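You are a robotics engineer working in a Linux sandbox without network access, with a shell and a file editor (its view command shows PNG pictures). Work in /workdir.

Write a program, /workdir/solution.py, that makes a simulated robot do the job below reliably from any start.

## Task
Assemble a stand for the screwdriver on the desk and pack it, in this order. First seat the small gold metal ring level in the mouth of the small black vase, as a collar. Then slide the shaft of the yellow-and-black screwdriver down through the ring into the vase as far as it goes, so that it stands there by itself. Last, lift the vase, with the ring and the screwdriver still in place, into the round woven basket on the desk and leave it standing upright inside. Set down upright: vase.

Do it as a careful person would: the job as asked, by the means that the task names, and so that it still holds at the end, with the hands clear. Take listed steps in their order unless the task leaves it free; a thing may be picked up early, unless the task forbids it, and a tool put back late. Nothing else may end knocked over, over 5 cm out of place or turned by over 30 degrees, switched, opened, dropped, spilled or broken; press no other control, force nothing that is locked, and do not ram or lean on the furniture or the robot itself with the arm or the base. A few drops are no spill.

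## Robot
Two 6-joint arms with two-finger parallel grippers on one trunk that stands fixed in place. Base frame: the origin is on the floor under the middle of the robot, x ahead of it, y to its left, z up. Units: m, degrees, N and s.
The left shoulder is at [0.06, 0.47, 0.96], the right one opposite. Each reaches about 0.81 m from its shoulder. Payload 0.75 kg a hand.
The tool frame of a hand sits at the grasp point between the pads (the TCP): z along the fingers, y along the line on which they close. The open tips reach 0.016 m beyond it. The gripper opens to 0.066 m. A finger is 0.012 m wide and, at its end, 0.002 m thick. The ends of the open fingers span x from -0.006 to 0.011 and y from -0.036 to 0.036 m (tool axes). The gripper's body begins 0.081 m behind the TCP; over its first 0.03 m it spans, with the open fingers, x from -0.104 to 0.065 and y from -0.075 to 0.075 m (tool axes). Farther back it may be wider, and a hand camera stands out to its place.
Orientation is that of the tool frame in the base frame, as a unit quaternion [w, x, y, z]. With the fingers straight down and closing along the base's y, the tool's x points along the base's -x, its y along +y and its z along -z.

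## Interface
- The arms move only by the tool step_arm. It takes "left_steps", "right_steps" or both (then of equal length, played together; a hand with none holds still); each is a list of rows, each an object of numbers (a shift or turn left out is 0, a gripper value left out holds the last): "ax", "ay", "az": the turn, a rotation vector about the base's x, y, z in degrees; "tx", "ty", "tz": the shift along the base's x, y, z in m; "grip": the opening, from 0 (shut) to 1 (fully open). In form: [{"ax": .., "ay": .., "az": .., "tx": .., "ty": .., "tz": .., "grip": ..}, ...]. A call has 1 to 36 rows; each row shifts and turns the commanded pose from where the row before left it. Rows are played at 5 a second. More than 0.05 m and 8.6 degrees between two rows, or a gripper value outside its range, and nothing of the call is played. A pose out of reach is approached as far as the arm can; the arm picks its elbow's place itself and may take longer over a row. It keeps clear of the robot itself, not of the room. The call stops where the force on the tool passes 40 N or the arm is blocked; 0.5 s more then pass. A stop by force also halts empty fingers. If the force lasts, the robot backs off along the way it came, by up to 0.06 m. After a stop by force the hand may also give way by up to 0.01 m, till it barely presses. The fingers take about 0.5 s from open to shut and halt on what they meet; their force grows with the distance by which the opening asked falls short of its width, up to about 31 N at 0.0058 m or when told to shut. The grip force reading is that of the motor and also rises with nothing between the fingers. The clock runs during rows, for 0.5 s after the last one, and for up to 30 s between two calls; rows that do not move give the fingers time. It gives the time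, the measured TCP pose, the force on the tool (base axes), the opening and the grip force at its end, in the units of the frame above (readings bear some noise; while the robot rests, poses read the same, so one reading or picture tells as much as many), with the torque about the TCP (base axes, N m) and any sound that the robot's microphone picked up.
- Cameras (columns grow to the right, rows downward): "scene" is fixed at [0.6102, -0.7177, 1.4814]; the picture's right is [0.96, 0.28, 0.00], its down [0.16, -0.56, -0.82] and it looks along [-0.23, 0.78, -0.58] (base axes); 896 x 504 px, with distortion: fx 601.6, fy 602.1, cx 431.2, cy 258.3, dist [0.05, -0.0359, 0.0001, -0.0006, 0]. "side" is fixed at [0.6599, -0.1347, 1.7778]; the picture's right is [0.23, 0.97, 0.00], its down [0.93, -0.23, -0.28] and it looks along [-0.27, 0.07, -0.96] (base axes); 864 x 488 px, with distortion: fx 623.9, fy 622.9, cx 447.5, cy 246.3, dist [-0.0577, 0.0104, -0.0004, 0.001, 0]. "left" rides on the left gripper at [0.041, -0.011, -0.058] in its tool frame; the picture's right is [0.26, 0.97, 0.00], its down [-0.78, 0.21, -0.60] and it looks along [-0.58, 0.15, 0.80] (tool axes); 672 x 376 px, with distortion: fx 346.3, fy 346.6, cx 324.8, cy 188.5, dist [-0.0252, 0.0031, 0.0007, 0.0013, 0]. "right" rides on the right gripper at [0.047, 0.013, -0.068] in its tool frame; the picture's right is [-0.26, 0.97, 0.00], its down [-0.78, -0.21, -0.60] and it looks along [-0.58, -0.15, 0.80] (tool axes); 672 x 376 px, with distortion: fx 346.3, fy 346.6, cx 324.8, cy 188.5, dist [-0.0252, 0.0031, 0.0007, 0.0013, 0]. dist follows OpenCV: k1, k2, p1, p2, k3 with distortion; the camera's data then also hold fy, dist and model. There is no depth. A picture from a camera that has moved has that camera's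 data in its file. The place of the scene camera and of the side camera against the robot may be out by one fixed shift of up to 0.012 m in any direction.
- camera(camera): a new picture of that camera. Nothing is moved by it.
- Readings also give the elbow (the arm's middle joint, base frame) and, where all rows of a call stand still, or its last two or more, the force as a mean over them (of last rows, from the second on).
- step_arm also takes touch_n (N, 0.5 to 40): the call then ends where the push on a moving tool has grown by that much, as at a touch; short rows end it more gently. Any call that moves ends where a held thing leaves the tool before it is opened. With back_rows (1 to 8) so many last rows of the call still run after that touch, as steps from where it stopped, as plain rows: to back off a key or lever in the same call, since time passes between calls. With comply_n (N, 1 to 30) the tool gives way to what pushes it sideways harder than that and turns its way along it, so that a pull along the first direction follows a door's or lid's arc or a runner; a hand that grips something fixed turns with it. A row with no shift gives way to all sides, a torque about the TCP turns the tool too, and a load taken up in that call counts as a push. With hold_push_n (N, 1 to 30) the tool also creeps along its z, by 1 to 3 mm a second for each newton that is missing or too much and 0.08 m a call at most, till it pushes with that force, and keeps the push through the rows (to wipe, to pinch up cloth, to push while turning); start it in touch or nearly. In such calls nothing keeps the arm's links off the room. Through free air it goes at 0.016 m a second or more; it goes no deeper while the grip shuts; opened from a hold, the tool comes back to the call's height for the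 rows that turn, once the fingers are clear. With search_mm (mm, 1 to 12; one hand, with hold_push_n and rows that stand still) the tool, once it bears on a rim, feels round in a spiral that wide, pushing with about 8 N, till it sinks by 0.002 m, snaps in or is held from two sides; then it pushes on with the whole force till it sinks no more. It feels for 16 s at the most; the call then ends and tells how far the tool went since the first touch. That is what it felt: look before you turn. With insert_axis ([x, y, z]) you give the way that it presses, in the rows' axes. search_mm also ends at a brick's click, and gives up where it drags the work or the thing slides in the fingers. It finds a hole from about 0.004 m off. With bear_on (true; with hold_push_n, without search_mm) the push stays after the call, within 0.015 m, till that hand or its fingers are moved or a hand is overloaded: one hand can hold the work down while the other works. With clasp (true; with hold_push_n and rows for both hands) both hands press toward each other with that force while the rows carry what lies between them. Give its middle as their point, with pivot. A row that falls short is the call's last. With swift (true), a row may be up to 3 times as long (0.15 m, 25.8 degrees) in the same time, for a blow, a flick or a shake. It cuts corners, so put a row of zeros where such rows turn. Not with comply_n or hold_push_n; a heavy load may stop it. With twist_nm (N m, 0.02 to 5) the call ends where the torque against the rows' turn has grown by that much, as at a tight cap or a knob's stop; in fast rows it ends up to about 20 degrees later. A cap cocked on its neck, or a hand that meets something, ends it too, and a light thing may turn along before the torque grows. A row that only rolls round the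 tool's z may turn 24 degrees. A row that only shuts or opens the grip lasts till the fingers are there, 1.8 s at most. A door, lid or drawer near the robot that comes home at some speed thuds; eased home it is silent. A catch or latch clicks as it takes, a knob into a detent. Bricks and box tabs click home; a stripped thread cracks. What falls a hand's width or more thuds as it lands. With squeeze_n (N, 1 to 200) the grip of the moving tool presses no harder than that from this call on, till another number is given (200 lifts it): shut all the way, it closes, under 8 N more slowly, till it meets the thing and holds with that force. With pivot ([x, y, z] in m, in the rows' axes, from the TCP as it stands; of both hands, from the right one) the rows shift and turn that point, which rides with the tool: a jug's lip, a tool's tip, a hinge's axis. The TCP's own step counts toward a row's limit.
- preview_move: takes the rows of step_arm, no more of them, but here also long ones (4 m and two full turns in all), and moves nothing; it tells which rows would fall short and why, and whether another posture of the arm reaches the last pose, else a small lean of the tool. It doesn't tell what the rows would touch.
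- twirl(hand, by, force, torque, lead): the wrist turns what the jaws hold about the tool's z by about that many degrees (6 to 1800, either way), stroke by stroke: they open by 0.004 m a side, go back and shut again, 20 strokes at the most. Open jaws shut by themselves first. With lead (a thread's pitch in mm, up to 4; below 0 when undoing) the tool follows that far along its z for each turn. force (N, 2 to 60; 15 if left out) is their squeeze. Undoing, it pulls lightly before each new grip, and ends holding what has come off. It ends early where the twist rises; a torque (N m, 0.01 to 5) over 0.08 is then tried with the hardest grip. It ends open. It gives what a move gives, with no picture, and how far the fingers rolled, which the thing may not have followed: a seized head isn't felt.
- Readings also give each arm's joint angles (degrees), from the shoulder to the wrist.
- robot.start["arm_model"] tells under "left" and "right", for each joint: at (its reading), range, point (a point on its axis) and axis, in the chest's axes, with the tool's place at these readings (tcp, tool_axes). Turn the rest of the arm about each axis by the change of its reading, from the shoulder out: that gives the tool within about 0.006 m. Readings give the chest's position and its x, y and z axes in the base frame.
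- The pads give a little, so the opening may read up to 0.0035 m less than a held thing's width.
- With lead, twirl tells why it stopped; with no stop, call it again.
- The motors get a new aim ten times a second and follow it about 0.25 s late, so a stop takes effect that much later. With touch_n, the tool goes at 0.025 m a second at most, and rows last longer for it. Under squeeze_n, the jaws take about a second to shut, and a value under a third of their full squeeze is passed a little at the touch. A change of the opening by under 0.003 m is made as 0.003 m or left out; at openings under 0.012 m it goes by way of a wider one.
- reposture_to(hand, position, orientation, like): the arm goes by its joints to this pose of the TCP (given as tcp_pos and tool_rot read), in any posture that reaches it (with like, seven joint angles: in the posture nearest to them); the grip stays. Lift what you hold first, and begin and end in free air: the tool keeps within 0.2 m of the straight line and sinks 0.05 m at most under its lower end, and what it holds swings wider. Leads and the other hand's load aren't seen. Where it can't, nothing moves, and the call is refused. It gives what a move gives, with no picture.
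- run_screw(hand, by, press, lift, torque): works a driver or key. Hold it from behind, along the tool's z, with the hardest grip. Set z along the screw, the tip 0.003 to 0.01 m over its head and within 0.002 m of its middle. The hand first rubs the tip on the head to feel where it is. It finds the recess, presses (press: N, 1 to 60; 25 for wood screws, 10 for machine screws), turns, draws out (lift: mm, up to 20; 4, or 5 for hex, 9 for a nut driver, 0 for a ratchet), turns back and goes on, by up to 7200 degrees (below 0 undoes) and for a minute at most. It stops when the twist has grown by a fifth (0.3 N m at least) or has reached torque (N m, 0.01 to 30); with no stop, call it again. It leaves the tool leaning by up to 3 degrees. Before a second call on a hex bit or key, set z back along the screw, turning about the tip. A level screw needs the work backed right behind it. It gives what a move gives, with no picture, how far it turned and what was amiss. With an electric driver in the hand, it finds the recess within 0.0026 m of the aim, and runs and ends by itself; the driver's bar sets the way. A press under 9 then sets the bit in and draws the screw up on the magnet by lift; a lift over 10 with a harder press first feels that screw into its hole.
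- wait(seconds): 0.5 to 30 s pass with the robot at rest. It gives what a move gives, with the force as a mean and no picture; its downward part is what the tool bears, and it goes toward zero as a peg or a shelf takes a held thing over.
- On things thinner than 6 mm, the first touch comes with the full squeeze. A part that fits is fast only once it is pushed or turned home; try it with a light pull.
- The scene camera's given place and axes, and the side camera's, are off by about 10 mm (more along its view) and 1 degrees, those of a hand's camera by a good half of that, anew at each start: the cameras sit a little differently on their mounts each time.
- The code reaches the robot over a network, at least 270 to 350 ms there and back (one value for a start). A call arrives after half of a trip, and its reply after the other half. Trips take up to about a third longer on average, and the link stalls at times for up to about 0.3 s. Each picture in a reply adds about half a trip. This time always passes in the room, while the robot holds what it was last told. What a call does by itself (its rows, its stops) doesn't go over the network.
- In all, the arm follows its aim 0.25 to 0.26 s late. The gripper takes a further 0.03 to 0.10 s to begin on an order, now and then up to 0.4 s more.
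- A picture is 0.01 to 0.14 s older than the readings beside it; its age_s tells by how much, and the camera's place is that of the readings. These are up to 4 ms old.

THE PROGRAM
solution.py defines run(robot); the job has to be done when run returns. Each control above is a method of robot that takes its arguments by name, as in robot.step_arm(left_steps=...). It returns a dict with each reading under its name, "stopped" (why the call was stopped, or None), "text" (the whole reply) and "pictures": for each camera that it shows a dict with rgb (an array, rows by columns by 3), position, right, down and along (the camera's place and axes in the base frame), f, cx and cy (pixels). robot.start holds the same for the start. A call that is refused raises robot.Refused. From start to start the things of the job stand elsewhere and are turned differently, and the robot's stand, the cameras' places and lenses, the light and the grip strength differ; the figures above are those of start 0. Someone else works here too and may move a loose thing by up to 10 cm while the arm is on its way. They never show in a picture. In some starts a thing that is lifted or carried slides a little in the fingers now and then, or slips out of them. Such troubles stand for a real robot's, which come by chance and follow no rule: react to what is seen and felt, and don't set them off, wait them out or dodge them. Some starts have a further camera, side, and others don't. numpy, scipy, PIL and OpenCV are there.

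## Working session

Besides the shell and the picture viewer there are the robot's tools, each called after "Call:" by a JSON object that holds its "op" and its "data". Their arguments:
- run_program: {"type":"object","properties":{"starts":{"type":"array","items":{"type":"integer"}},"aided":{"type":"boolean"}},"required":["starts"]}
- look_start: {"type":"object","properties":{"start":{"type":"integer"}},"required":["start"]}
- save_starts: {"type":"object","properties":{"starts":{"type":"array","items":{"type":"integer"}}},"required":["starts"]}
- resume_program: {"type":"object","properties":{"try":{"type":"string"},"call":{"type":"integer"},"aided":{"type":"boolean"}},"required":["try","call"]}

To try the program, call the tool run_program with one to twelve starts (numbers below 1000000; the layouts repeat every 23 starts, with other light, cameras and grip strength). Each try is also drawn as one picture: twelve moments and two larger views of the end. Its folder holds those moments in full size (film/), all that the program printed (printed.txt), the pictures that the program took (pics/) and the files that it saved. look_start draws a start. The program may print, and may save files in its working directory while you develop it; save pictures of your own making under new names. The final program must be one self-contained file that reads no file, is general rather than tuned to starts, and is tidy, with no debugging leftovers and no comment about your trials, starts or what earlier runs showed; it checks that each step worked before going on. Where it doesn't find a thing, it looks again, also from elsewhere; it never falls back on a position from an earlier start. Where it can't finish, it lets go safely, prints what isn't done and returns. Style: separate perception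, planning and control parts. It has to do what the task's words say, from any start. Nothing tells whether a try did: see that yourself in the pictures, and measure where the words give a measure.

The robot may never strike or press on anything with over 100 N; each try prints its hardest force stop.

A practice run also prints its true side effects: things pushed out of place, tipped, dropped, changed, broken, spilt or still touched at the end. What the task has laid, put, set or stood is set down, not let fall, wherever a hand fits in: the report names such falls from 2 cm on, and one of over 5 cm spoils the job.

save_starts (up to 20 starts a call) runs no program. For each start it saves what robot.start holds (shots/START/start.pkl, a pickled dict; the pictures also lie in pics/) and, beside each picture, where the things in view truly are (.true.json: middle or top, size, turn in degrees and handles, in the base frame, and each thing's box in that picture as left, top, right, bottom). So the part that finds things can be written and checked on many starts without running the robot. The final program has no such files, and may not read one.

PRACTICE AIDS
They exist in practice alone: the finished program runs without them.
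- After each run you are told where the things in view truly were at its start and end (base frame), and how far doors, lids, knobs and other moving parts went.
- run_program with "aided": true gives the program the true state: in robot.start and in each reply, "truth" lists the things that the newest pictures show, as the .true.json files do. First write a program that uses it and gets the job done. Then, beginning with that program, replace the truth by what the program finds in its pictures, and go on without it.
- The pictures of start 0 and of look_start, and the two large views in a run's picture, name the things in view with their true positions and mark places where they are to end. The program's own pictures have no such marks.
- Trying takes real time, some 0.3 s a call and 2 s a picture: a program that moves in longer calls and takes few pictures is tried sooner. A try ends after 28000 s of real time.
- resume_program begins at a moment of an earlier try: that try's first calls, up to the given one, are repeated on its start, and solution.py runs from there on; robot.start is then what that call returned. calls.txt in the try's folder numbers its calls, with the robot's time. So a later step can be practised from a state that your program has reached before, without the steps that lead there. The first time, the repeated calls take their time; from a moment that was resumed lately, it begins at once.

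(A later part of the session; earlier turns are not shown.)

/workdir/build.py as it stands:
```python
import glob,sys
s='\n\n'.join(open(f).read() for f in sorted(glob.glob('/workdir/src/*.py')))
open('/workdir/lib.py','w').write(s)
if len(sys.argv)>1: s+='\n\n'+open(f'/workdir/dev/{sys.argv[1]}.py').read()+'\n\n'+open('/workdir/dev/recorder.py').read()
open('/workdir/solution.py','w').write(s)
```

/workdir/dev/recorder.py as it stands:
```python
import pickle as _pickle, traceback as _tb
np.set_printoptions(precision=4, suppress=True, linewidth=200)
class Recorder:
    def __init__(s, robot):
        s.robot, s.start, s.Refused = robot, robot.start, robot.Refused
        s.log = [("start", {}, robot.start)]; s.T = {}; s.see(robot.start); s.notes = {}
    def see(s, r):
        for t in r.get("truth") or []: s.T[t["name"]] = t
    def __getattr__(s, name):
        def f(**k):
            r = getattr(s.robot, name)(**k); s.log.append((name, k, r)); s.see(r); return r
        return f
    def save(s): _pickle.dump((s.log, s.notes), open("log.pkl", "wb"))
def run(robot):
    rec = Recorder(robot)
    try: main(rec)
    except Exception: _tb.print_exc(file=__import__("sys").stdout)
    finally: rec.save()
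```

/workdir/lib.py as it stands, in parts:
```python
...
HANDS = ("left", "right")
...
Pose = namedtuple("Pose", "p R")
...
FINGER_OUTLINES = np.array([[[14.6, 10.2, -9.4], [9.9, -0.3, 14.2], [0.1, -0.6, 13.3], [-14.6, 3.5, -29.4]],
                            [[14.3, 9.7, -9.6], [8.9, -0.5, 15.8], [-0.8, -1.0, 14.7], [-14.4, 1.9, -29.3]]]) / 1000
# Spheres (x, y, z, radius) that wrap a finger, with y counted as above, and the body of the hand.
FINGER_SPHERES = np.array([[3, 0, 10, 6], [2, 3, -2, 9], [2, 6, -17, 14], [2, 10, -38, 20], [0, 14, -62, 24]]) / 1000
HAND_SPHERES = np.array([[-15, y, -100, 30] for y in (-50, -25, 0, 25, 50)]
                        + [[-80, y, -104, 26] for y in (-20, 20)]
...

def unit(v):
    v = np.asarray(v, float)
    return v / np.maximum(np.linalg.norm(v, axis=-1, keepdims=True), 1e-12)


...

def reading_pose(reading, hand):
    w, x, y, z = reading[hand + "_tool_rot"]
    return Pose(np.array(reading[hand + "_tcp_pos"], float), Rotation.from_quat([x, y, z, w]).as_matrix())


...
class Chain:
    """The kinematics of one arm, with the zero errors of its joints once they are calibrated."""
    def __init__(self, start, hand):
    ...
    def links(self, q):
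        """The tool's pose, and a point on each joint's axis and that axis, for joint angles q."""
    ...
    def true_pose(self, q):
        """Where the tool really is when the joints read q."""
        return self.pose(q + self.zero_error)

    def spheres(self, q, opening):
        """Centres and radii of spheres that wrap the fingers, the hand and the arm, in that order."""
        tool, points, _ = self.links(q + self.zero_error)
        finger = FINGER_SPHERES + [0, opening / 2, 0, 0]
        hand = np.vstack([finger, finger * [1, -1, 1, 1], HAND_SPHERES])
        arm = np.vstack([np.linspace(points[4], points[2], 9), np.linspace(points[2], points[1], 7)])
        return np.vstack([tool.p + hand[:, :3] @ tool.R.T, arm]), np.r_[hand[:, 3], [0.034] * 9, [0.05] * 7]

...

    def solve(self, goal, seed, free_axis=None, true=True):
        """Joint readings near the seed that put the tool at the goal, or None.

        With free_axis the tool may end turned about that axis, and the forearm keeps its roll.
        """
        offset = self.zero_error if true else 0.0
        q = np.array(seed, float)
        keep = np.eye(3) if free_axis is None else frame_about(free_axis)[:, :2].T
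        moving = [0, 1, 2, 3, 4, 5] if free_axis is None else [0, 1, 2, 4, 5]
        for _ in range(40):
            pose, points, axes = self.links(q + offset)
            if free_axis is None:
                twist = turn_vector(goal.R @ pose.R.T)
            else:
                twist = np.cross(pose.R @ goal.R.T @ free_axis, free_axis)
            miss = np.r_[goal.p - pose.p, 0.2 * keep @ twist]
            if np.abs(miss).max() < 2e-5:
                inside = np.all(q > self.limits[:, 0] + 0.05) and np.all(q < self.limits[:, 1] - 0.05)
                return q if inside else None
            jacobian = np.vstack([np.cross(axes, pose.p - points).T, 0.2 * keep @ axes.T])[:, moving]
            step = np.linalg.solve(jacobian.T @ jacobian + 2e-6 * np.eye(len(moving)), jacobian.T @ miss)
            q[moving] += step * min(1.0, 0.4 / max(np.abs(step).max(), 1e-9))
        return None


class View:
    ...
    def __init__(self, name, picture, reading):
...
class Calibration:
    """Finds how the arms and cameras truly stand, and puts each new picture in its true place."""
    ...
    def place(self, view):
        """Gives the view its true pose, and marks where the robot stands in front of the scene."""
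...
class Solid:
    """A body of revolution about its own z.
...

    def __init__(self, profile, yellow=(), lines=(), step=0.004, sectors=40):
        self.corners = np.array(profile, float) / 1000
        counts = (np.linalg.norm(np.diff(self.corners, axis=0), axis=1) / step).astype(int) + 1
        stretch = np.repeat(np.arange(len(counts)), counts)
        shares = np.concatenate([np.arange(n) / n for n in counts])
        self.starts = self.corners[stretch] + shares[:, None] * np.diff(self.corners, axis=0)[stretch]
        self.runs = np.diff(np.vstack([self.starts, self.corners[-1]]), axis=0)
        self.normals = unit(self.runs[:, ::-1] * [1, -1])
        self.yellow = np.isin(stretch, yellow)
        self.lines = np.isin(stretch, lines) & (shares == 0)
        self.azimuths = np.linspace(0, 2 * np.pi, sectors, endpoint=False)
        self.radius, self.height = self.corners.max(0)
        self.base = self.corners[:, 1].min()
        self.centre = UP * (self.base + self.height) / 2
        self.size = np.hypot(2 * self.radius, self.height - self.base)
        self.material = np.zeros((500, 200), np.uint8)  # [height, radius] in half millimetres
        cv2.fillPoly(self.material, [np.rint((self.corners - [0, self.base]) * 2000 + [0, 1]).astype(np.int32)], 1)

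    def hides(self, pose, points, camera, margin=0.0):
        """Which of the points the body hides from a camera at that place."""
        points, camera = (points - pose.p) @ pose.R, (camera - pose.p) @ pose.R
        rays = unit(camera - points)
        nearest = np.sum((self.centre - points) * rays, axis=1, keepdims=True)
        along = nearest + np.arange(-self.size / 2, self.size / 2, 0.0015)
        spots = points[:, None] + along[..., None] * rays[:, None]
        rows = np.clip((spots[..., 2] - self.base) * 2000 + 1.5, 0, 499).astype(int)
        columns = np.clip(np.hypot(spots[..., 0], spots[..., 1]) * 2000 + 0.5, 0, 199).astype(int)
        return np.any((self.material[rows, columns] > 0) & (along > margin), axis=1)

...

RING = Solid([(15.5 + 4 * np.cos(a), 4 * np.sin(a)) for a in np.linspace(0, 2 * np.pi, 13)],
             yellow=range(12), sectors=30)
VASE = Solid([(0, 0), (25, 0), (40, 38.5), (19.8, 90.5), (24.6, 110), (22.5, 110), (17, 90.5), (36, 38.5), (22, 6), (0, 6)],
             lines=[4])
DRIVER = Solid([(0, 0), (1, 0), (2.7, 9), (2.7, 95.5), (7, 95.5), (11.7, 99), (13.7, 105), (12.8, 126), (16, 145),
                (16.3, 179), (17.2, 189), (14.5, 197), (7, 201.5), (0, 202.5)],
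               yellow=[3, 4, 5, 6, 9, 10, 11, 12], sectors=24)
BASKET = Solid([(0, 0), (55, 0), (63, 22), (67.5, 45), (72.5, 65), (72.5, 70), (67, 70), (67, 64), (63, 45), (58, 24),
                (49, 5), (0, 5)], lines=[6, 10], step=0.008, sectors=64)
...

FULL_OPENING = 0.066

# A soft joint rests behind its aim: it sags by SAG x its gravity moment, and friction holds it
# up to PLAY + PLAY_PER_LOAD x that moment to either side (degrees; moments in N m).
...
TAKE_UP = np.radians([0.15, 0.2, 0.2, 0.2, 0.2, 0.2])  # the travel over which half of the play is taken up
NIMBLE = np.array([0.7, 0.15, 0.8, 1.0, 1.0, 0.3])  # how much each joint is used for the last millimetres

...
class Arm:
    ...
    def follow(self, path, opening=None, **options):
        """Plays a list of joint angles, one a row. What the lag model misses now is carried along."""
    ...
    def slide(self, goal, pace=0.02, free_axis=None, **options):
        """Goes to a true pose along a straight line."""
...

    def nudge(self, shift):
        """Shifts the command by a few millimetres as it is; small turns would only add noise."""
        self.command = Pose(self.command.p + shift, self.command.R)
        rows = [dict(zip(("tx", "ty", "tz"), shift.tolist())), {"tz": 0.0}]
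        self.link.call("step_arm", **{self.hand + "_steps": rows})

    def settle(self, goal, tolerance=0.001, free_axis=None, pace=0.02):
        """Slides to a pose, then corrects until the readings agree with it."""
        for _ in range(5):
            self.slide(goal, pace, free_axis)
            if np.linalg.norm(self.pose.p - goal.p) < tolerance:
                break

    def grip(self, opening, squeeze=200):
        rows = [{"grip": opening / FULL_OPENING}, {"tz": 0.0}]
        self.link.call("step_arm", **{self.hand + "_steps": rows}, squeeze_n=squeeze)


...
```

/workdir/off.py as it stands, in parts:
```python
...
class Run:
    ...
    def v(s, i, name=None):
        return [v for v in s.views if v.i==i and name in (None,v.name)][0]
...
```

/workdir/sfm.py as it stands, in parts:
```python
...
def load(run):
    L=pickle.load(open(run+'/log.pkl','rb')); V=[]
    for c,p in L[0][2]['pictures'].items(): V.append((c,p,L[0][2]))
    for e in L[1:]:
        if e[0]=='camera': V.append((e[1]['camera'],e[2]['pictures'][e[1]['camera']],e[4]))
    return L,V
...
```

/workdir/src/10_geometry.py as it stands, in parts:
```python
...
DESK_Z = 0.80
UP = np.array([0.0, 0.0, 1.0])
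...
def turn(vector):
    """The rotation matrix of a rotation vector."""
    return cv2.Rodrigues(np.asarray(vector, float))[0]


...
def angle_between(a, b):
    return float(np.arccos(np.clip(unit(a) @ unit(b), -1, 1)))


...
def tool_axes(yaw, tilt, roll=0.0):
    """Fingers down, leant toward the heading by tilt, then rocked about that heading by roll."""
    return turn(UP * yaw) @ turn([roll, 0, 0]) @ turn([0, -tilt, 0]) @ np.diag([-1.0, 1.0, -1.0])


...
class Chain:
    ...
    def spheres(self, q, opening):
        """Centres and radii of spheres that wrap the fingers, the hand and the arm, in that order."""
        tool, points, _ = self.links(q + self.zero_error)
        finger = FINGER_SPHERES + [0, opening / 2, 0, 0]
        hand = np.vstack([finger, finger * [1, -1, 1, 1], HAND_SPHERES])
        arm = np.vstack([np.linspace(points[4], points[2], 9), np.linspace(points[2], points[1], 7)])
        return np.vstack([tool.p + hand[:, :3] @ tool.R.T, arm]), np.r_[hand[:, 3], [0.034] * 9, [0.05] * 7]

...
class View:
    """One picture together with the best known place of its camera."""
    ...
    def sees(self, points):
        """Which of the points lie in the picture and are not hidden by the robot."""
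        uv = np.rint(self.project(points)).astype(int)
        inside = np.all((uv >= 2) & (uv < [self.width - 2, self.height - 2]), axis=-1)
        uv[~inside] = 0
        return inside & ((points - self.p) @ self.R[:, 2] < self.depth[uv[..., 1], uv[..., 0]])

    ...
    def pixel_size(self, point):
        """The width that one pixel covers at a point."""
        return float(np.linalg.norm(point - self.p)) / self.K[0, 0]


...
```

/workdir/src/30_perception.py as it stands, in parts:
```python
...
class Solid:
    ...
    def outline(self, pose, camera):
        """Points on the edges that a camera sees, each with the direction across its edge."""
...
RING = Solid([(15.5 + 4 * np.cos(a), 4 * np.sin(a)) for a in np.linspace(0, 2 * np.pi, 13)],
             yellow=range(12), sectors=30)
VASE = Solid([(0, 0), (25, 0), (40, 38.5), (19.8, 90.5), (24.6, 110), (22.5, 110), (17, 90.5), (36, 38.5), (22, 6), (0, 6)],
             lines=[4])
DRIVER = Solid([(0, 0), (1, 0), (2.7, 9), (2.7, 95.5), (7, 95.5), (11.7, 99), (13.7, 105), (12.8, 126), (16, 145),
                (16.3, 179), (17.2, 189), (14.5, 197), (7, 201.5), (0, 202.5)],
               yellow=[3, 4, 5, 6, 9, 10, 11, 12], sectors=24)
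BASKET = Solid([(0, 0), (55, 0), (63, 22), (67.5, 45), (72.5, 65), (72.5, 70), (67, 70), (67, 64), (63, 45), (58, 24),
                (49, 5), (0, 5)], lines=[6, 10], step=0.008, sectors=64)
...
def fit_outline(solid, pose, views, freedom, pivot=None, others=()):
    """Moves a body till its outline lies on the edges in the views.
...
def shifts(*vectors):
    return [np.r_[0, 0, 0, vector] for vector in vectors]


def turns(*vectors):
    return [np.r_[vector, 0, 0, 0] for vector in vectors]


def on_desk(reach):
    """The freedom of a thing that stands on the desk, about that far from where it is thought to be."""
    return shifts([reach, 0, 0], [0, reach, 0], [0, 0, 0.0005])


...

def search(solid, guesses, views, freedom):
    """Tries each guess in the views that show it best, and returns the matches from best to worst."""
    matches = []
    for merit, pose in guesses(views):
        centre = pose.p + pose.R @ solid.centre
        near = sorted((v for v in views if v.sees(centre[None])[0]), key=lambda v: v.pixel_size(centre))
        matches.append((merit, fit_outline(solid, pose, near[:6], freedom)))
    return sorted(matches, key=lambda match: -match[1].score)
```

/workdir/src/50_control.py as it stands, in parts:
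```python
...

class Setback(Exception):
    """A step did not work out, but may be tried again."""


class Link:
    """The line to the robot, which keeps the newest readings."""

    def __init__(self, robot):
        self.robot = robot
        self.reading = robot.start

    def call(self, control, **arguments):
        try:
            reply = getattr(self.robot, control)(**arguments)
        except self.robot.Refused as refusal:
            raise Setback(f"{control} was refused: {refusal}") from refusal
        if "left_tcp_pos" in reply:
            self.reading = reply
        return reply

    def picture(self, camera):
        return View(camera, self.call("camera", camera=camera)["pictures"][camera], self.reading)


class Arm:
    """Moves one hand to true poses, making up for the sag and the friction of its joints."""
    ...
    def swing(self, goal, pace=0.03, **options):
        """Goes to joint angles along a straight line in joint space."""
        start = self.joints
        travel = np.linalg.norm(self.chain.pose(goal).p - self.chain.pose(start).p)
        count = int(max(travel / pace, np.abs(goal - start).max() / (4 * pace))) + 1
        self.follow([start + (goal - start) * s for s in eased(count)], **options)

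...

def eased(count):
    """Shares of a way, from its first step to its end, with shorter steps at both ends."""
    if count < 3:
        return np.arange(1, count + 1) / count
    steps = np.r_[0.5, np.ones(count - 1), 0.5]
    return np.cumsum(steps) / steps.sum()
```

View /workdir/v/m.png

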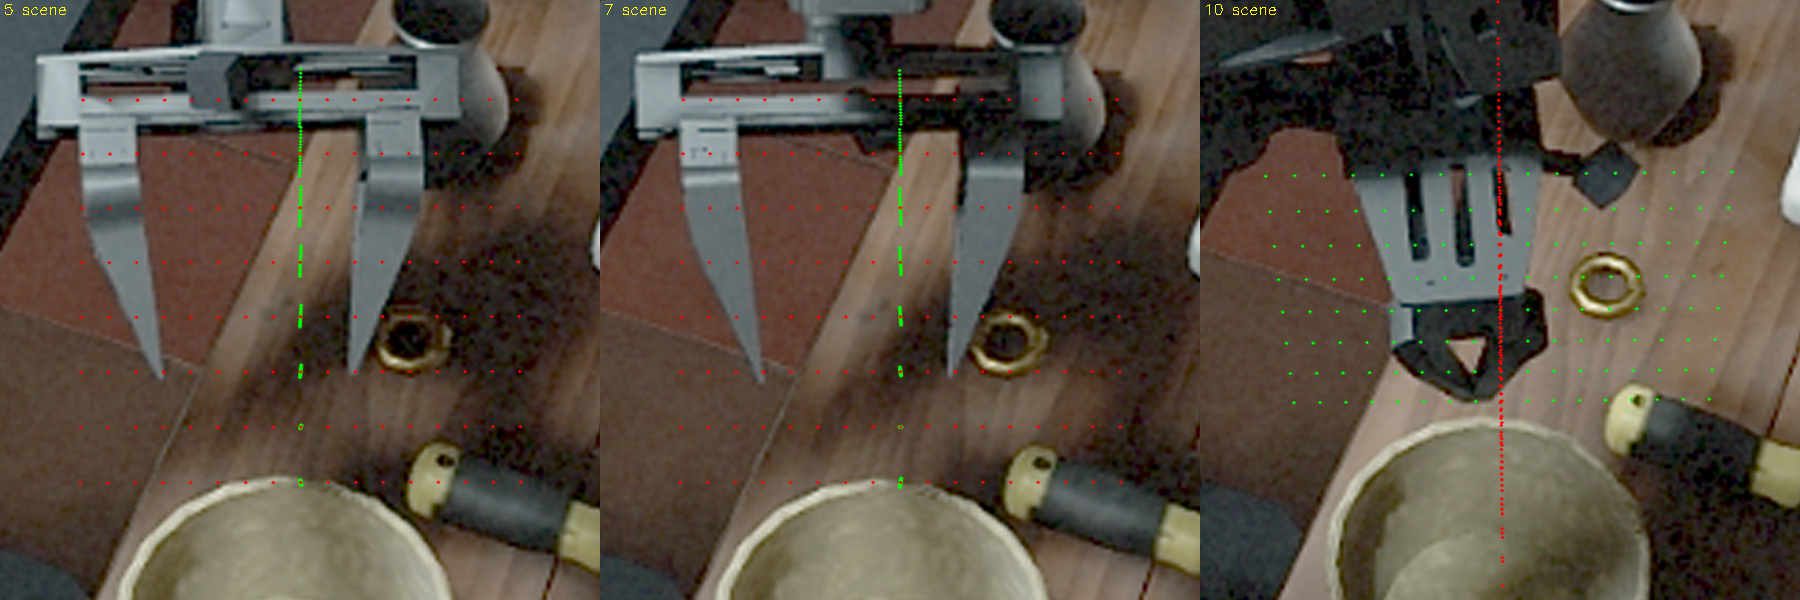

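```bash
cd /workdir
python3 - <<'E'
import re
p='src/10_geometry.py'; s=open(p).read()
s=s.replace('''    def solve(self, goal, seed, free_axis=None, true=True):
        """Joint readings near the seed that put the tool at the goal, or None.

        With free_axis the tool may end turned about that axis, and the forearm keeps its roll.
        """
        offset = self.zero_error if true else 0.0
        q = np.array(seed, float)
''','''    def allows(self, q):
        return bool(np.all(q > self.limits[:, 0] + 0.05) and np.all(q < self.limits[:, 1] - 0.05))

    def postures(self, goal):
        """The joint readings, one for each way that the wrist can bend, that put the tool at a true pose."""
        wrist = goal.p + goal.R @ self.tool.R.T @ (self.points[4] - self.tool.p)
        lengths = np.linalg.norm(self.points[[2, 4]] - self.points[[1, 2]], axis=1)
        if np.linalg.norm(wrist - self.shoulder) > lengths.sum() - 0.002:
            return []
        q = np.r_[self.home[:3], 0.0, 0.0, 0.0]
        for _ in range(20):
            pose, points, axes = self.links(q)
            if np.linalg.norm(wrist - points[4]) < 1e-4:
                break
            step = np.linalg.lstsq(np.cross(axes[:3], points[4] - points[:3]).T, wrist - points[4], rcond=None)[0]
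            q[:3] += np.clip(step, -0.4, 0.4)
        else:
            return []
        frame = np.column_stack([axes[3], axes[4], np.cross(axes[3], axes[4])])
        M = frame.T @ goal.R @ pose.R.T @ frame
        found = [np.r_[q[:3], np.arctan2(s * M[1, 0], -s * M[2, 0]), s * np.arccos(np.clip(M[0, 0], -1, 1)),
                       np.arctan2(s * M[0, 1], s * M[0, 2])] - self.zero_error for s in (1, -1)]
        return [q for q in found if self.allows(q)]

    def solve(self, goal, seed, free_axis=None):
        """Joint readings near the seed that put the tool at a true pose, or None.

        With free_axis the tool may end turned about that axis, and the forearm keeps its roll.
        """
        q = np.array(seed, float)
''')
s=s.replace("self.links(q + offset)","self.links(q + self.zero_error)")
s=s.replace('''                inside = np.all(q > self.limits[:, 0] + 0.05) and np.all(q < self.limits[:, 1] - 0.05)
                return q if inside else None
''','''                return q if self.allows(q) else None
''')
s=s.replace('''def reading_pose(reading, hand):''','''def compose(outer, inner):
    """The pose of something that is given in the frame of another pose."""
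    return Pose(outer.p + outer.R @ inner.p, outer.R @ inner.R)


def inverse(pose):
    return Pose(-pose.R.T @ pose.p, pose.R.T)


def shifted(pose, shift):
    return Pose(pose.p + shift, pose.R)


def reading_pose(reading, hand):''')
s=s.replace('''def unit(v):''','''FINGER_COUNT = 2 * len(FINGER_SPHERES)
PAD_MIDDLE = 0.003  # the middle of a fingertip along the tool's x
TIP_LENGTH = 0.016  # how far the fingertips reach beyond the TCP
FULL_OPENING = 0.066


def unit(v):''').replace("]]) / 1000\n\n\nFINGER_COUNT","]]) / 1000\nFINGER_COUNT")
open(p,'w').write(s)

p='src/30_perception.py'; s=open(p).read()
s=s.replace("def __init__(self, profile, yellow=(), lines=(), step=0.004, sectors=40):\n","def __init__(self, name, profile, yellow=(), lines=(), step=0.004, sectors=40):\n        self.name = name\n")
s=s.replace('RING = Solid([','RING = Solid("ring", [').replace('VASE = Solid([','VASE = Solid("vase", [').replace('DRIVER = Solid([','DRIVER = Solid("screwdriver", [').replace('BASKET = Solid([','BASKET = Solid("basket", [')
s=s.replace('''    def hides(self, pose, points, camera, margin=0.0):''','''    def distance(self, pose, points):
        """How far each of the points lies from the body's surface."""
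        local = (points - pose.p) @ pose.R
        flat = np.column_stack([np.hypot(local[:, 0], local[:, 1]), local[:, 2]])[:, None] - self.corners[:-1]
        sides = np.diff(self.corners, axis=0)
        shares = np.clip(np.sum(flat * sides, axis=2) / np.sum(sides ** 2, axis=1), 0, 1)
        return np.linalg.norm(flat - shares[..., None] * sides, axis=2).min(1)

    def hides(self, pose, points, camera, margin=0.0):''')
open(p,'w').write(s)

p='src/50_control.py'; s=open(p).read()
s=s.replace("FULL_OPENING = 0.066\n\n","")
a=s.index("    def nudge("); b=s.index("    def grip(")
s=s[:a]+'''    def nudge(self, shift):
        """Shifts the TCP by a few millimetres, mainly with the joints that have the least friction."""
        q = self.joints
        pose, points, axes = self.chain.links(q + self.chain.zero_error)
        jacobian = np.cross(axes, pose.p - points).T * NIMBLE
        self.follow([q + NIMBLE * (jacobian.T @ np.linalg.solve(jacobian @ jacobian.T + 1e-4 * np.eye(3), shift))])

    def settle(self, goal, tolerance=0.0012, free_axis=None, pace=0.02):
        """Slides to a pose, then corrects until the readings agree with its place."""
        self.slide(goal, pace, free_axis)
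        for _ in range(6):
            miss = goal.p - self.pose.p
            if np.linalg.norm(miss) < tolerance:
                break
            self.nudge(miss)

'''+s[b:]
s=s.replace("NIMBLE = np.array([0.7, 0.15, 0.8, 1.0, 1.0, 0.3])","NIMBLE = np.array([0.7, 0.25, 0.8, 1.0, 1.0, 0.3])")
open(p,'w').write(s)
E
python3 build.py && python3 - <<'E'
import pickle,time
from lib import *
np.set_printoptions(precision=2, suppress=True, linewidth=200)
s=pickle.load(open('shots/0/start.pkl','rb'))
rng=np.random.default_rng(0)
for h in HANDS:
    c=Chain(s,h); c.zero_error=rng.normal(size=6)*.03; t=time.time(); bad=0
    for k in range(300):
        q=np.radians(rng.uniform([0,-20,12,-160,-95,-160],[90,55,120,160,115,160]))
        P=c.postures(c.true_pose(q))
        if not P or min(np.abs(x-q).max() for x in P)>0.03: bad+=1; print(np.degrees(q),[np.degrees(x) for x in P])
    print(bad,(time.time()-t)/300)
E
```

```text
[  26.97   11.7    15.06 -120.23   45.83   47.1 ] []
[ 83.47  52.59  13.59 116.36 111.05 146.31] []
[ 36.59  48.25  16.65 103.27  -7.77 105.54] []
[ 15.95   9.11  18.79  72.28 -76.57 -33.57] []
[ 58.96  48.53  19.05 107.2  -14.82 -55.83] []
[ 80.71  23.75  16.34  67.68  24.5  104.31] []
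[  46.78   12.     16.39  -97.91  103.46 -107.98] []
[  10.38   30.19   12.71 -101.49   -6.62  -38.92] []
[  24.64   50.35   14.73 -100.86  -44.2    74.27] []
[  85.51  -17.71   19.14 -151.1    44.85  -89.53] []
[ 16.23  37.97  13.66  20.52 -54.83  85.33] []
[   4.45   -0.02   19.15 -146.7    21.07 -101.17] []
[ 71.58  13.08  16.4  -99.79 -75.96 -53.33] []
[  25.71   37.59   13.9  -118.46  -40.56  118.43] []
[  72.09   -1.71   18.62   32.58  -64.23 -143.1 ] []
[  53.48   20.44   13.07   90.82  -14.36 -125.87] []
[ 55.49  50.18  18.65  14.48 -48.33  64.72] []
[ 70.72   2.02  18.09 -84.14  19.65 120.86] []
[ 59.18  25.55  15.43  -0.63 -25.51 -48.83] []
[  52.34   40.98   27.   -133.95    1.3   -60.69] [array([  52.32,   40.98,   27.  , -135.87,    1.28,  -58.71]), array([ 52.32,  40.98,  27.  ,  44.13,   0.56, 121.29])]
[  21.44  -19.67   15.55  156.82  -43.52 -146.94] []
[  12.8    -5.48   13.64   60.25  112.83 -130.69] []
[   4.32   29.23   13.28 -143.23  -90.14   23.4 ] []
[  88.5    52.13   12.32 -135.11   47.57  -90.23] []
[ 67.78  18.48  14.33 -88.75 -51.32 125.54] []
[ 44.02 -11.48  15.62 -48.58  80.69  -9.55] []
[ 65.72  21.91  14.67 -48.41 -93.19 -61.1 ] []
[ 54.18   8.6   12.99 -16.54 -38.36 158.49] []
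[  29.53   15.86   14.97 -113.     76.02   56.25] []
[   5.62   21.89   13.98  -22.91   -7.79 -132.66] []
30 0.0007038021087646484
[  31.7    -6.18   16.88  -54.88  -81.81 -103.71] []
[ 40.21 -19.35  18.52  58.23  50.41  24.07] []
[  1.47  52.46  13.45   8.78  -4.35 -76.19] []
[ 83.33  33.75  20.29 140.94 -12.49  41.04] []
[ 51.87  50.05  16.88 152.38   0.51 111.79] []
[  41.06   29.35   12.04 -146.58   14.64  -96.31] []
[   5.23  -16.85   21.35 -104.21   62.63   52.85] []
[ 71.17  37.14  18.99 -80.89 100.03  11.34] []
[ 38.47  41.89  16.76  10.75  52.85 -10.72] []
[ 73.96  21.46  17.36 -43.89 -37.1  -93.41] []
[ 86.55  47.11  16.07 -12.19 -54.92 -62.94] []
[  82.98   11.36   60.5  -157.06    1.04    2.91] [array([  82.96,   11.36,   60.52, -154.29,    1.06,    0.12])]
[ 81.81 -10.25  17.37  67.74 -58.   -64.74] []
[  8.6  -10.78  15.39  33.79  67.21  -3.25] []
[ 36.86  46.77  15.18 149.62  39.76 104.23] []
[  89.61   -9.41   17.43  -25.67  -39.18 -107.1 ] []
16 0.0006658109029134114
```

```bash
cd /workdir && python3 - <<'E'
p='src/30_perception.py'; s=open(p).read()
a=s.index("def search(")
s=s[:a]+'''GUESSES = {VASE: vase_guesses, BASKET: basket_guesses, RING: ring_guesses, DRIVER: driver_guesses}
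LEAST_SCORE = {VASE: 0.13, BASKET: 0.14, RING: 0.25, DRIVER: 0.16}
RING_SEAT = 0.1025  # the height of a seated ring's middle over the vase's foot
VASE_FLOOR = 0.006
BASKET_FLOOR = 0.006


def centre_of(solid, pose):
    return pose.p + pose.R @ solid.centre


def lean(pose):
    return angle_between(pose.R[:, 2], UP)


class Scene:
    """Where the things are, kept up to date from the cameras.

    Each thing rides on a carrier: the desk (None), another thing, or an arm.
    """

    def __init__(self, link, calibration):
        self.link, self.calibration = link, calibration
        self.carriers, self.places = {}, {}

    def look(self, *cameras):
        return [self.calibration.place(self.link.picture(name)) for name in cameras if name in self.calibration.slots]

    def frame(self, carrier):
        if carrier is None:
            return Pose(np.zeros(3), np.eye(3))
        return self.pose(carrier) if isinstance(carrier, Solid) else carrier.pose

    def pose(self, solid):
        return compose(self.frame(self.carriers[solid]), self.places[solid])

    def note(self, solid, pose, carrier):
        self.carriers[solid], self.places[solid] = carrier, compose(inverse(self.frame(carrier)), pose)

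    def forget(self, solid):
        for rider in self.riders(solid):
            del self.carriers[rider], self.places[rider]
        self.carriers.pop(solid, None)
        self.places.pop(solid, None)

    def riders(self, carrier):
        """The things that ride on a carrier, directly or by way of others."""
        direct = [solid for solid, own in self.carriers.items() if own is carrier]
        return direct + [rider for solid in direct for rider in self.riders(solid)]

    def bodies(self, *without):
        return [(solid, self.pose(solid)) for solid in self.places if solid not in without]

    def fit(self, solid, pose, views, freedom, pivot=None):
        return fit_outline(solid, pose, views, freedom, pivot, self.bodies(solid))

    def fit_on_desk(self, solid, pose, views):
        """Fits a thing at rest in those views that show its place best."""
        centre = centre_of(solid, pose)
        near = sorted((v for v in views if np.any(v.sees(solid.outline(pose, v.p).points))), key=lambda v: v.pixel_size(centre))
        return self.fit(solid, pose, near[:6], on_desk(0.004) + (turns(0.05 * UP) if solid is DRIVER else []))

    def search(self, solid, views):
        """The best match for a thing anywhere on the desk, or None."""
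        matches = [(merit * match.score, match) for merit, pose in GUESSES[solid](views)
                   for match in [self.fit_on_desk(solid, pose, views)]
                   if match.score > LEAST_SCORE[solid] and match.seen > 0.5]
        return max(matches, key=lambda pair: pair[0])[1] if matches else None

    def track(self, views):
        """Follows the things that lie loose on the desk. Returns those that have been moved or are lost."""
        changed = []
        for solid in [solid for solid, carrier in self.carriers.items() if carrier is None]:
            old = self.pose(solid)
            match = self.fit_on_desk(solid, old, views)
            if match.seen < 0.4:
                continue
            if match.score < 1.5 * LEAST_SCORE[solid]:
                other = self.search(solid, views)
                if other and other.score > 1.3 * match.score:
                    match = other
            if match.score > LEAST_SCORE[solid]:
                self.note(solid, match.pose, None)
                if np.linalg.norm(centre_of(solid, match.pose) - centre_of(solid, old)) > 0.012:
                    changed.append(solid)
            elif match.score < 0.5 * LEAST_SCORE[solid]:
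                self.forget(solid)
                changed.append(solid)
        return changed
'''
open(p,'w').write(s)
E
cat > src/40_planning.py <<'E'
# ======================================================================================
# Planning
# ======================================================================================

LOW_CLUTTER_Z = DESK_Z + 0.055  # only the fingers go lower than this
TRAVEL_Z = DESK_Z + 0.13  # on longer ways nothing goes lower than this

# Joint angles in degrees: from where the hands' cameras look the desk over, and where the arms wait.
SURVEY = {"right": [(55, 21, 72, -7, 57, 101), (42, 34, 51, 26, 73, 88), (37, 19, 80, 39, 48, 96),
                    (46, 40, 31, -9, 114, -38), (39, 8, 90, -14, 64, -81), (57, 40, 42, -39, 79, -107),
                    (66, 29, 67, -51, 101, -45), (66, 21, 82, -57, 88, -20)],
          "left": [(59, 33, 49, 11, 82, 83), (53, 37, 43, 14, 79, 96), (53, 21, 66, -2, 88, 25),
                   (56, 37, 41, -15, 93, -66), (56, 37, 48, -27, 72, -106), (67, 36, 59, -62, 72, -100),
                   (68, 34, 61, -58, 84, -66), (65, 6, 102, -52, 50, -70)]}
PARK = {"right": (55, -28, 106, 0, 88, 40), "left": (62, -28, 106, 0, 88, 45)}

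# One way to bring a hand to a pose: by a straight slide from the pose shifted by `back`,
# where the joints stand at `entry`.
Way = namedtuple("Way", "cost arm goal back entry free_axis")


def cheapest(ways):
    return min((way for way in ways if way), key=lambda way: way.cost, default=None)


def awkwardness(chain, q, free_axis):
    """Grows as the arm is stretched, its wrist is straight, or a joint nears its stop."""
    stretch = max(0.0, 0.9 - q[2]) / 0.5
    straight = 0.0 if free_axis is not None else max(0.0, 0.55 - abs(q[4])) / 0.25
    room = np.minimum(q - chain.limits[:, 0], chain.limits[:, 1] - q)[3:]
    return stretch ** 2 + straight ** 2 + np.sum(np.maximum(0.0, 1 - room / 0.4) ** 2) + 0.03 * np.sum(q[[3, 5]] ** 2)


class Planner:
    """Chooses hands, grips and ways that keep clear of everything that is known."""

    def __init__(self, arms, scene):
        self.arms, self.scene = arms, scene

    def surroundings(self, arm, *without):
        """A function that tells for spheres how far each stays from the things at rest and the other arm."""
        bodies = self.scene.bodies(*without, *self.scene.riders(arm))
        other = next(a for a in self.arms.values() if a is not arm)
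        places, sizes = other.chain.spheres(np.radians(PARK[other.hand]), FULL_OPENING)

        def gaps(centres, radii):
            to_arm = (np.linalg.norm(centres[:, None] - places, axis=2) - sizes).min(1) - 0.02
            return np.min([to_arm] + [solid.distance(pose, centres) for solid, pose in bodies], axis=0) - radii
        return gaps

    def way(self, arm, goal, back, opening, gaps, penalty=0.0, free_axis=None):
        """The better way of the wrist to slide to a goal from further back, or None."""
        chain, ways = arm.chain, []
        for q in chain.postures(goal):
            if free_axis is not None:
                q = chain.solve(goal, [*q[:3], 0.0, q[4] * np.cos(q[3]), 0.0], free_axis)
            path = [q]
            while path[-1] is not None and len(path) < 4:
                path.append(chain.solve(shifted(goal, back * len(path) / 3), path[-1], free_axis))
            if path[-1] is None or np.abs(np.diff(path, axis=0)).max() > 0.7:
                continue
            room = []
            for q in path:
                centres, radii = chain.spheres(q, opening)
                room += [gaps(centres, radii).min(), np.min((centres[:, 2] - radii)[FINGER_COUNT:]) - LOW_CLUTTER_Z + 0.01]
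            if min(room) > 0.001:
                cost = max(awkwardness(chain, q, free_axis) for q in path) + 3 * max(0.0, 1 - min(room) / 0.02) ** 2
                ways.append(Way(cost + penalty, arm, goal, back, path[-1], free_axis))
        return cheapest(ways)

    def route(self, arm, goal):
        """Joint angles from where the arm stands to the goal, in an arch that is just high enough."""
        chain, start, gaps = arm.chain, arm.joints, self.surroundings(arm)
        load = [(solid, compose(inverse(arm.pose), self.scene.pose(solid))) for solid in self.scene.riders(arm)]

        def room(q):
            centres, radii = chain.spheres(q, arm.opening)
            for solid, place in load:
                pose = compose(chain.true_pose(q), place)
                axis = np.linspace(solid.base, solid.height, 9)[:, None] * pose.R[:, 2]
                centres, radii = np.vstack([centres, pose.p + axis]), np.r_[radii, [solid.radius] * 9]
            return np.array([gaps(centres, radii).min() - 0.025, np.min(centres[:, 2] - radii) - TRAVEL_Z])

        needed = np.minimum(0.0, np.minimum(room(start), room(goal))) - 0.003
        travel = np.linalg.norm(chain.pose(goal).p - chain.pose(start).p)
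        best = None
        for arch in np.radians([0, 5, 10, 15, 22, 30]):
            shares = eased(int(max((travel + arch) / 0.035, np.abs(goal - start).max() / 0.14)) + 1)
            path = start + np.outer(shares, goal - start) - np.outer(arch * np.sin(np.pi * shares), [0, 1, 0, 0, 0, 0])
            lack = np.max(needed - np.array([room(q) for q in path]))
            if best is None or lack < best[0]:
                best = (lack, path)
            if lack <= 0:
                break
        if best[0] > 0.015:
            raise Setback(f"there is no free way for the {arm.hand} arm")
        return best[1]

    # The ring is held by its outer wall, with the fingertips just above the desk.

    def ring_ways(self, arm, centre, tilt, back, opening, gaps):
        hold = np.array([PAD_MIDDLE, 0.0, TIP_LENGTH - 0.0035 + 0.005 * abs(np.sin(tilt))])
        axes = [tool_axes(yaw, tilt) for yaw in np.radians(np.arange(0, 360, 15))]
        return [self.way(arm, Pose(centre - R @ hold, R), back, opening, gaps, 8 * tilt ** 2) for R in axes]

    def take_ring(self):
        ring, mouth = self.scene.pose(RING).p, self.scene.pose(VASE).p + UP * (VASE.height + 0.004)
        options = []
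        for arm in self.arms.values():
            for tilt in np.radians([0, -10, 10, -20, 20]):
                take = cheapest(self.ring_ways(arm, ring, tilt, 0.14 * UP, FULL_OPENING, self.surroundings(arm, RING)))
                put = cheapest(self.ring_ways(arm, mouth, tilt, 0.06 * UP, 0.05, self.surroundings(arm, VASE)))
                if take and put:
                    options.append(take._replace(cost=take.cost + put.cost))
        return cheapest(options)

    def put_upright(self, arm, solid, place, back, *without):
        """A way to bring the held thing, standing upright, to a place; it may be turned about its axis."""
        hold = inverse(self.scene.places[solid])
        gaps = self.surroundings(arm, *without)
        poses = [Pose(place, turn(UP * yaw)) for yaw in np.radians(np.arange(0, 360, 7.5))]
        return cheapest(self.way(arm, compose(pose, hold), back, arm.opening + 0.012, gaps) for pose in poses)
E
python3 - <<'E'
p='/workdir/src/50_control.py'; s=open(p).read()
a=s.index("def eased(count)"); e=s[a:]; s=s[:a].rstrip()+"\n"
a=s.index("class Setback"); b=s.index("class Link"); sb=s[a:b]; s=s[:a]+s[b:]
open(p,'w').write(s)
p='/workdir/src/10_geometry.py'; s=open(p).read()
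s=s.replace("def reading_pose(reading, hand):", e+"\n\ndef reading_pose(reading, hand):").replace("def unit(v):", sb+"def unit(v):")
open(p,'w').write(s)
E
cat > dev/common.py <<'E'
def setup(rec):
    link = Link(rec)
    chains = {h: Chain(rec.start, h) for h in HANDS}
    views = [View(n, p, rec.start) for n, p in rec.start["pictures"].items()]
    cal = Calibration(chains, [v.name for v in views])
    arms = {h: Arm(link, h, chains[h]) for h in HANDS}
    arms["left"].swing(np.radians(PARK["left"]))
    for h in ("right", "left"):
        for q in SURVEY[h]:
            arms[h].swing(np.radians(q), pace=0.04); views.append(link.picture(h))
        arms[h].swing(np.radians(PARK[h]), pace=0.04)
    views += [link.picture(n) for n in cal.slots]
    good = cal.fit(views)
    rec.notes["cal"] = cal.values
    scene = Scene(link, cal)
    for s in GUESSES: scene.note(s, scene.search(s, views).pose, None)
    return link, cal, arms, scene, Planner(arms, scene)
E
cat > dev/ring.py <<'E'
exec_common = None
def main(rec):
    link, cal, arms, scene, planner = setup(rec)
    way = planner.take_ring(); arm = way.arm
    print(arm.hand, round(way.cost, 2), np.degrees(way.entry).round())
    arm.follow(planner.route(arm, way.entry), opening=FULL_OPENING)
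    hold = compose(inverse(scene.pose(RING)), way.goal)
    for d in (0.14, 0.07, 0.025):
        if d < 0.14: arm.slide(shifted(compose(scene.pose(RING), hold), d * UP))
        ch = scene.track(scene.look(arm.hand, "scene")); print(d, scene.pose(RING).p, scene.pose(VASE).p, [s.name for s in ch])
    m = scene.fit_on_desk(RING, scene.pose(RING), scene.look(arm.hand)); scene.note(RING, m.pose, None); print(m.pose.p, round(m.score, 2))
    goal = compose(scene.pose(RING), hold); arm.settle(goal); print("miss", 1000 * (arm.pose.p - goal.p))
    scene.look(arm.hand)
    arm.grip(0.0, 15); print("opening", arm.opening)
    scene.note(RING, scene.pose(RING), arm)
    scene.look(arm.hand)
    arm.slide(shifted(arm.pose, 0.15 * UP))
    def inhand(views):
        R = arm.pose.R
        m = scene.fit(RING, scene.pose(RING), views, shifts(0.002 * R[:, 0], 0.0007 * R[:, 1], 0.001 * R[:, 2]) + turns(0.12 * R[:, 1], 0.03 * R[:, 0]))
        scene.note(RING, m.pose, arm); print("in hand", 1000 * scene.places[RING].p, np.degrees(scene.places[RING].R[:, 2]).round(1)[:2], round(m.score, 2), arm.opening)
    inhand(scene.look(arm.hand))
    mouth = lambda: scene.pose(VASE).p + UP * (VASE.height + 0.004)
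    way = planner.put_upright(arm, RING, mouth(), 0.06 * UP, VASE); print(round(way.cost, 2), np.degrees(way.entry).round())
    arm.follow(planner.route(arm, way.entry))
    def goal(d): return Pose(mouth() + d * UP - way.goal.R @ scene.places[RING].p, way.goal.R)
    for d in (0.06, 0.025, 0.008):
        if d < 0.06: arm.settle(goal(d), 0.002)
        views = scene.look(arm.hand); inhand(views)
        m = scene.fit_on_desk(VASE, scene.pose(VASE), views); scene.note(VASE, m.pose, None); print(d, m.pose.p, round(m.score, 2), round(m.seen, 2))
    arm.settle(goal(0.0)); print("miss", 1000 * (arm.pose.p - goal(0).p))
    scene.look(arm.hand, "scene")
    arm.grip(0.05); scene.look(arm.hand)
    arm.slide(shifted(arm.pose, 0.04 * UP))
    views = scene.look(arm.hand, "scene", "side")
    vase = scene.pose(VASE)
    m = scene.fit(RING, Pose(vase.p + UP * RING_SEAT, np.eye(3)), views[:1], shifts(*np.diag([0.002, 0.002, 0.003])) + turns([0.15, 0, 0], [0, 0.15, 0]))
    print("seated", 1000 * (m.pose.p - vase.p), np.degrees(lean(m.pose)).round(1), round(m.score, 2), rec.T.get("throwing ring"), rec.T.get("clay vase", {}).get("centre"))
E
sed -i 's/^exec_common = None$//' dev/ring.py
python3 - <<'E'
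p='/workdir/build.py'; s=open(p).read()
s=s.replace("s+='\\n\\n'+open(f'/workdir/dev/{sys.argv[1]}.py').read()","s+='\\n\\n'+''.join(open(f'/workdir/dev/{n}.py').read()+'\\n' for n in sys.argv[1:])")
open(p,'w').write(s)
E
python3 build.py common ring && cat > t1.py <<'E'
from off import *
import time
class FakeArm:
    def __init__(s,h,c): s.hand,s.chain=h,c; s.joints=np.radians(PARK[h]); s.opening=.066
    pose=property(lambda s:s.chain.true_pose(s.joints))
if __name__=='__main__':
  for name in sys.argv[1:]:
    r=Run(name); sc=Scene(None,r.cal); t=time.time()
    for s in GUESSES: m=sc.search(s,r.views); sc.note(s,m.pose,None); print(s.name,m.pose.p,round(m.score,2))
    print(time.time()-t); t=time.time()
    arms={h:FakeArm(h,r.chains[h]) for h in HANDS}; pl=Planner(arms,sc)
    w=pl.take_ring(); print(w.arm.hand,w.cost,np.degrees(w.entry),time.time()-t)
    print(len(pl.route(w.arm,w.entry)))
    t=time.time(); print(sc.track(r.views[-4:]),time.time()-t)
E
python3 t1.py 012_start18 012_start20
```

```text
vase [0.4224 0.1783 0.8   ] 0.34
basket [ 0.4245 -0.1474  0.8004] 0.41
ring [0.4515 0.0572 0.8043] 0.72
screwdriver [ 0.6785 -0.0242  0.8061] 0.39
5.062430143356323
left 0.4881387236873382 [45.9602 38.9438 51.4313  0.6125 80.4253  0.2208] 1.3153390884399414
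12
[] 1.2338273525238037
vase [0.3767 0.0857 0.7999] 0.49
basket [ 0.5109 -0.2368  0.8002] 0.29
ring [ 0.4073 -0.0352  0.8043] 0.69
screwdriver [ 0.6363 -0.1131  0.8061] 0.35
4.043501615524292
left 2.4850302535285853 [57.6924 42.0044 47.4392 -4.4982 71.4805  9.487 ] 1.6629209518432617
13
[] 1.5761396884918213
```

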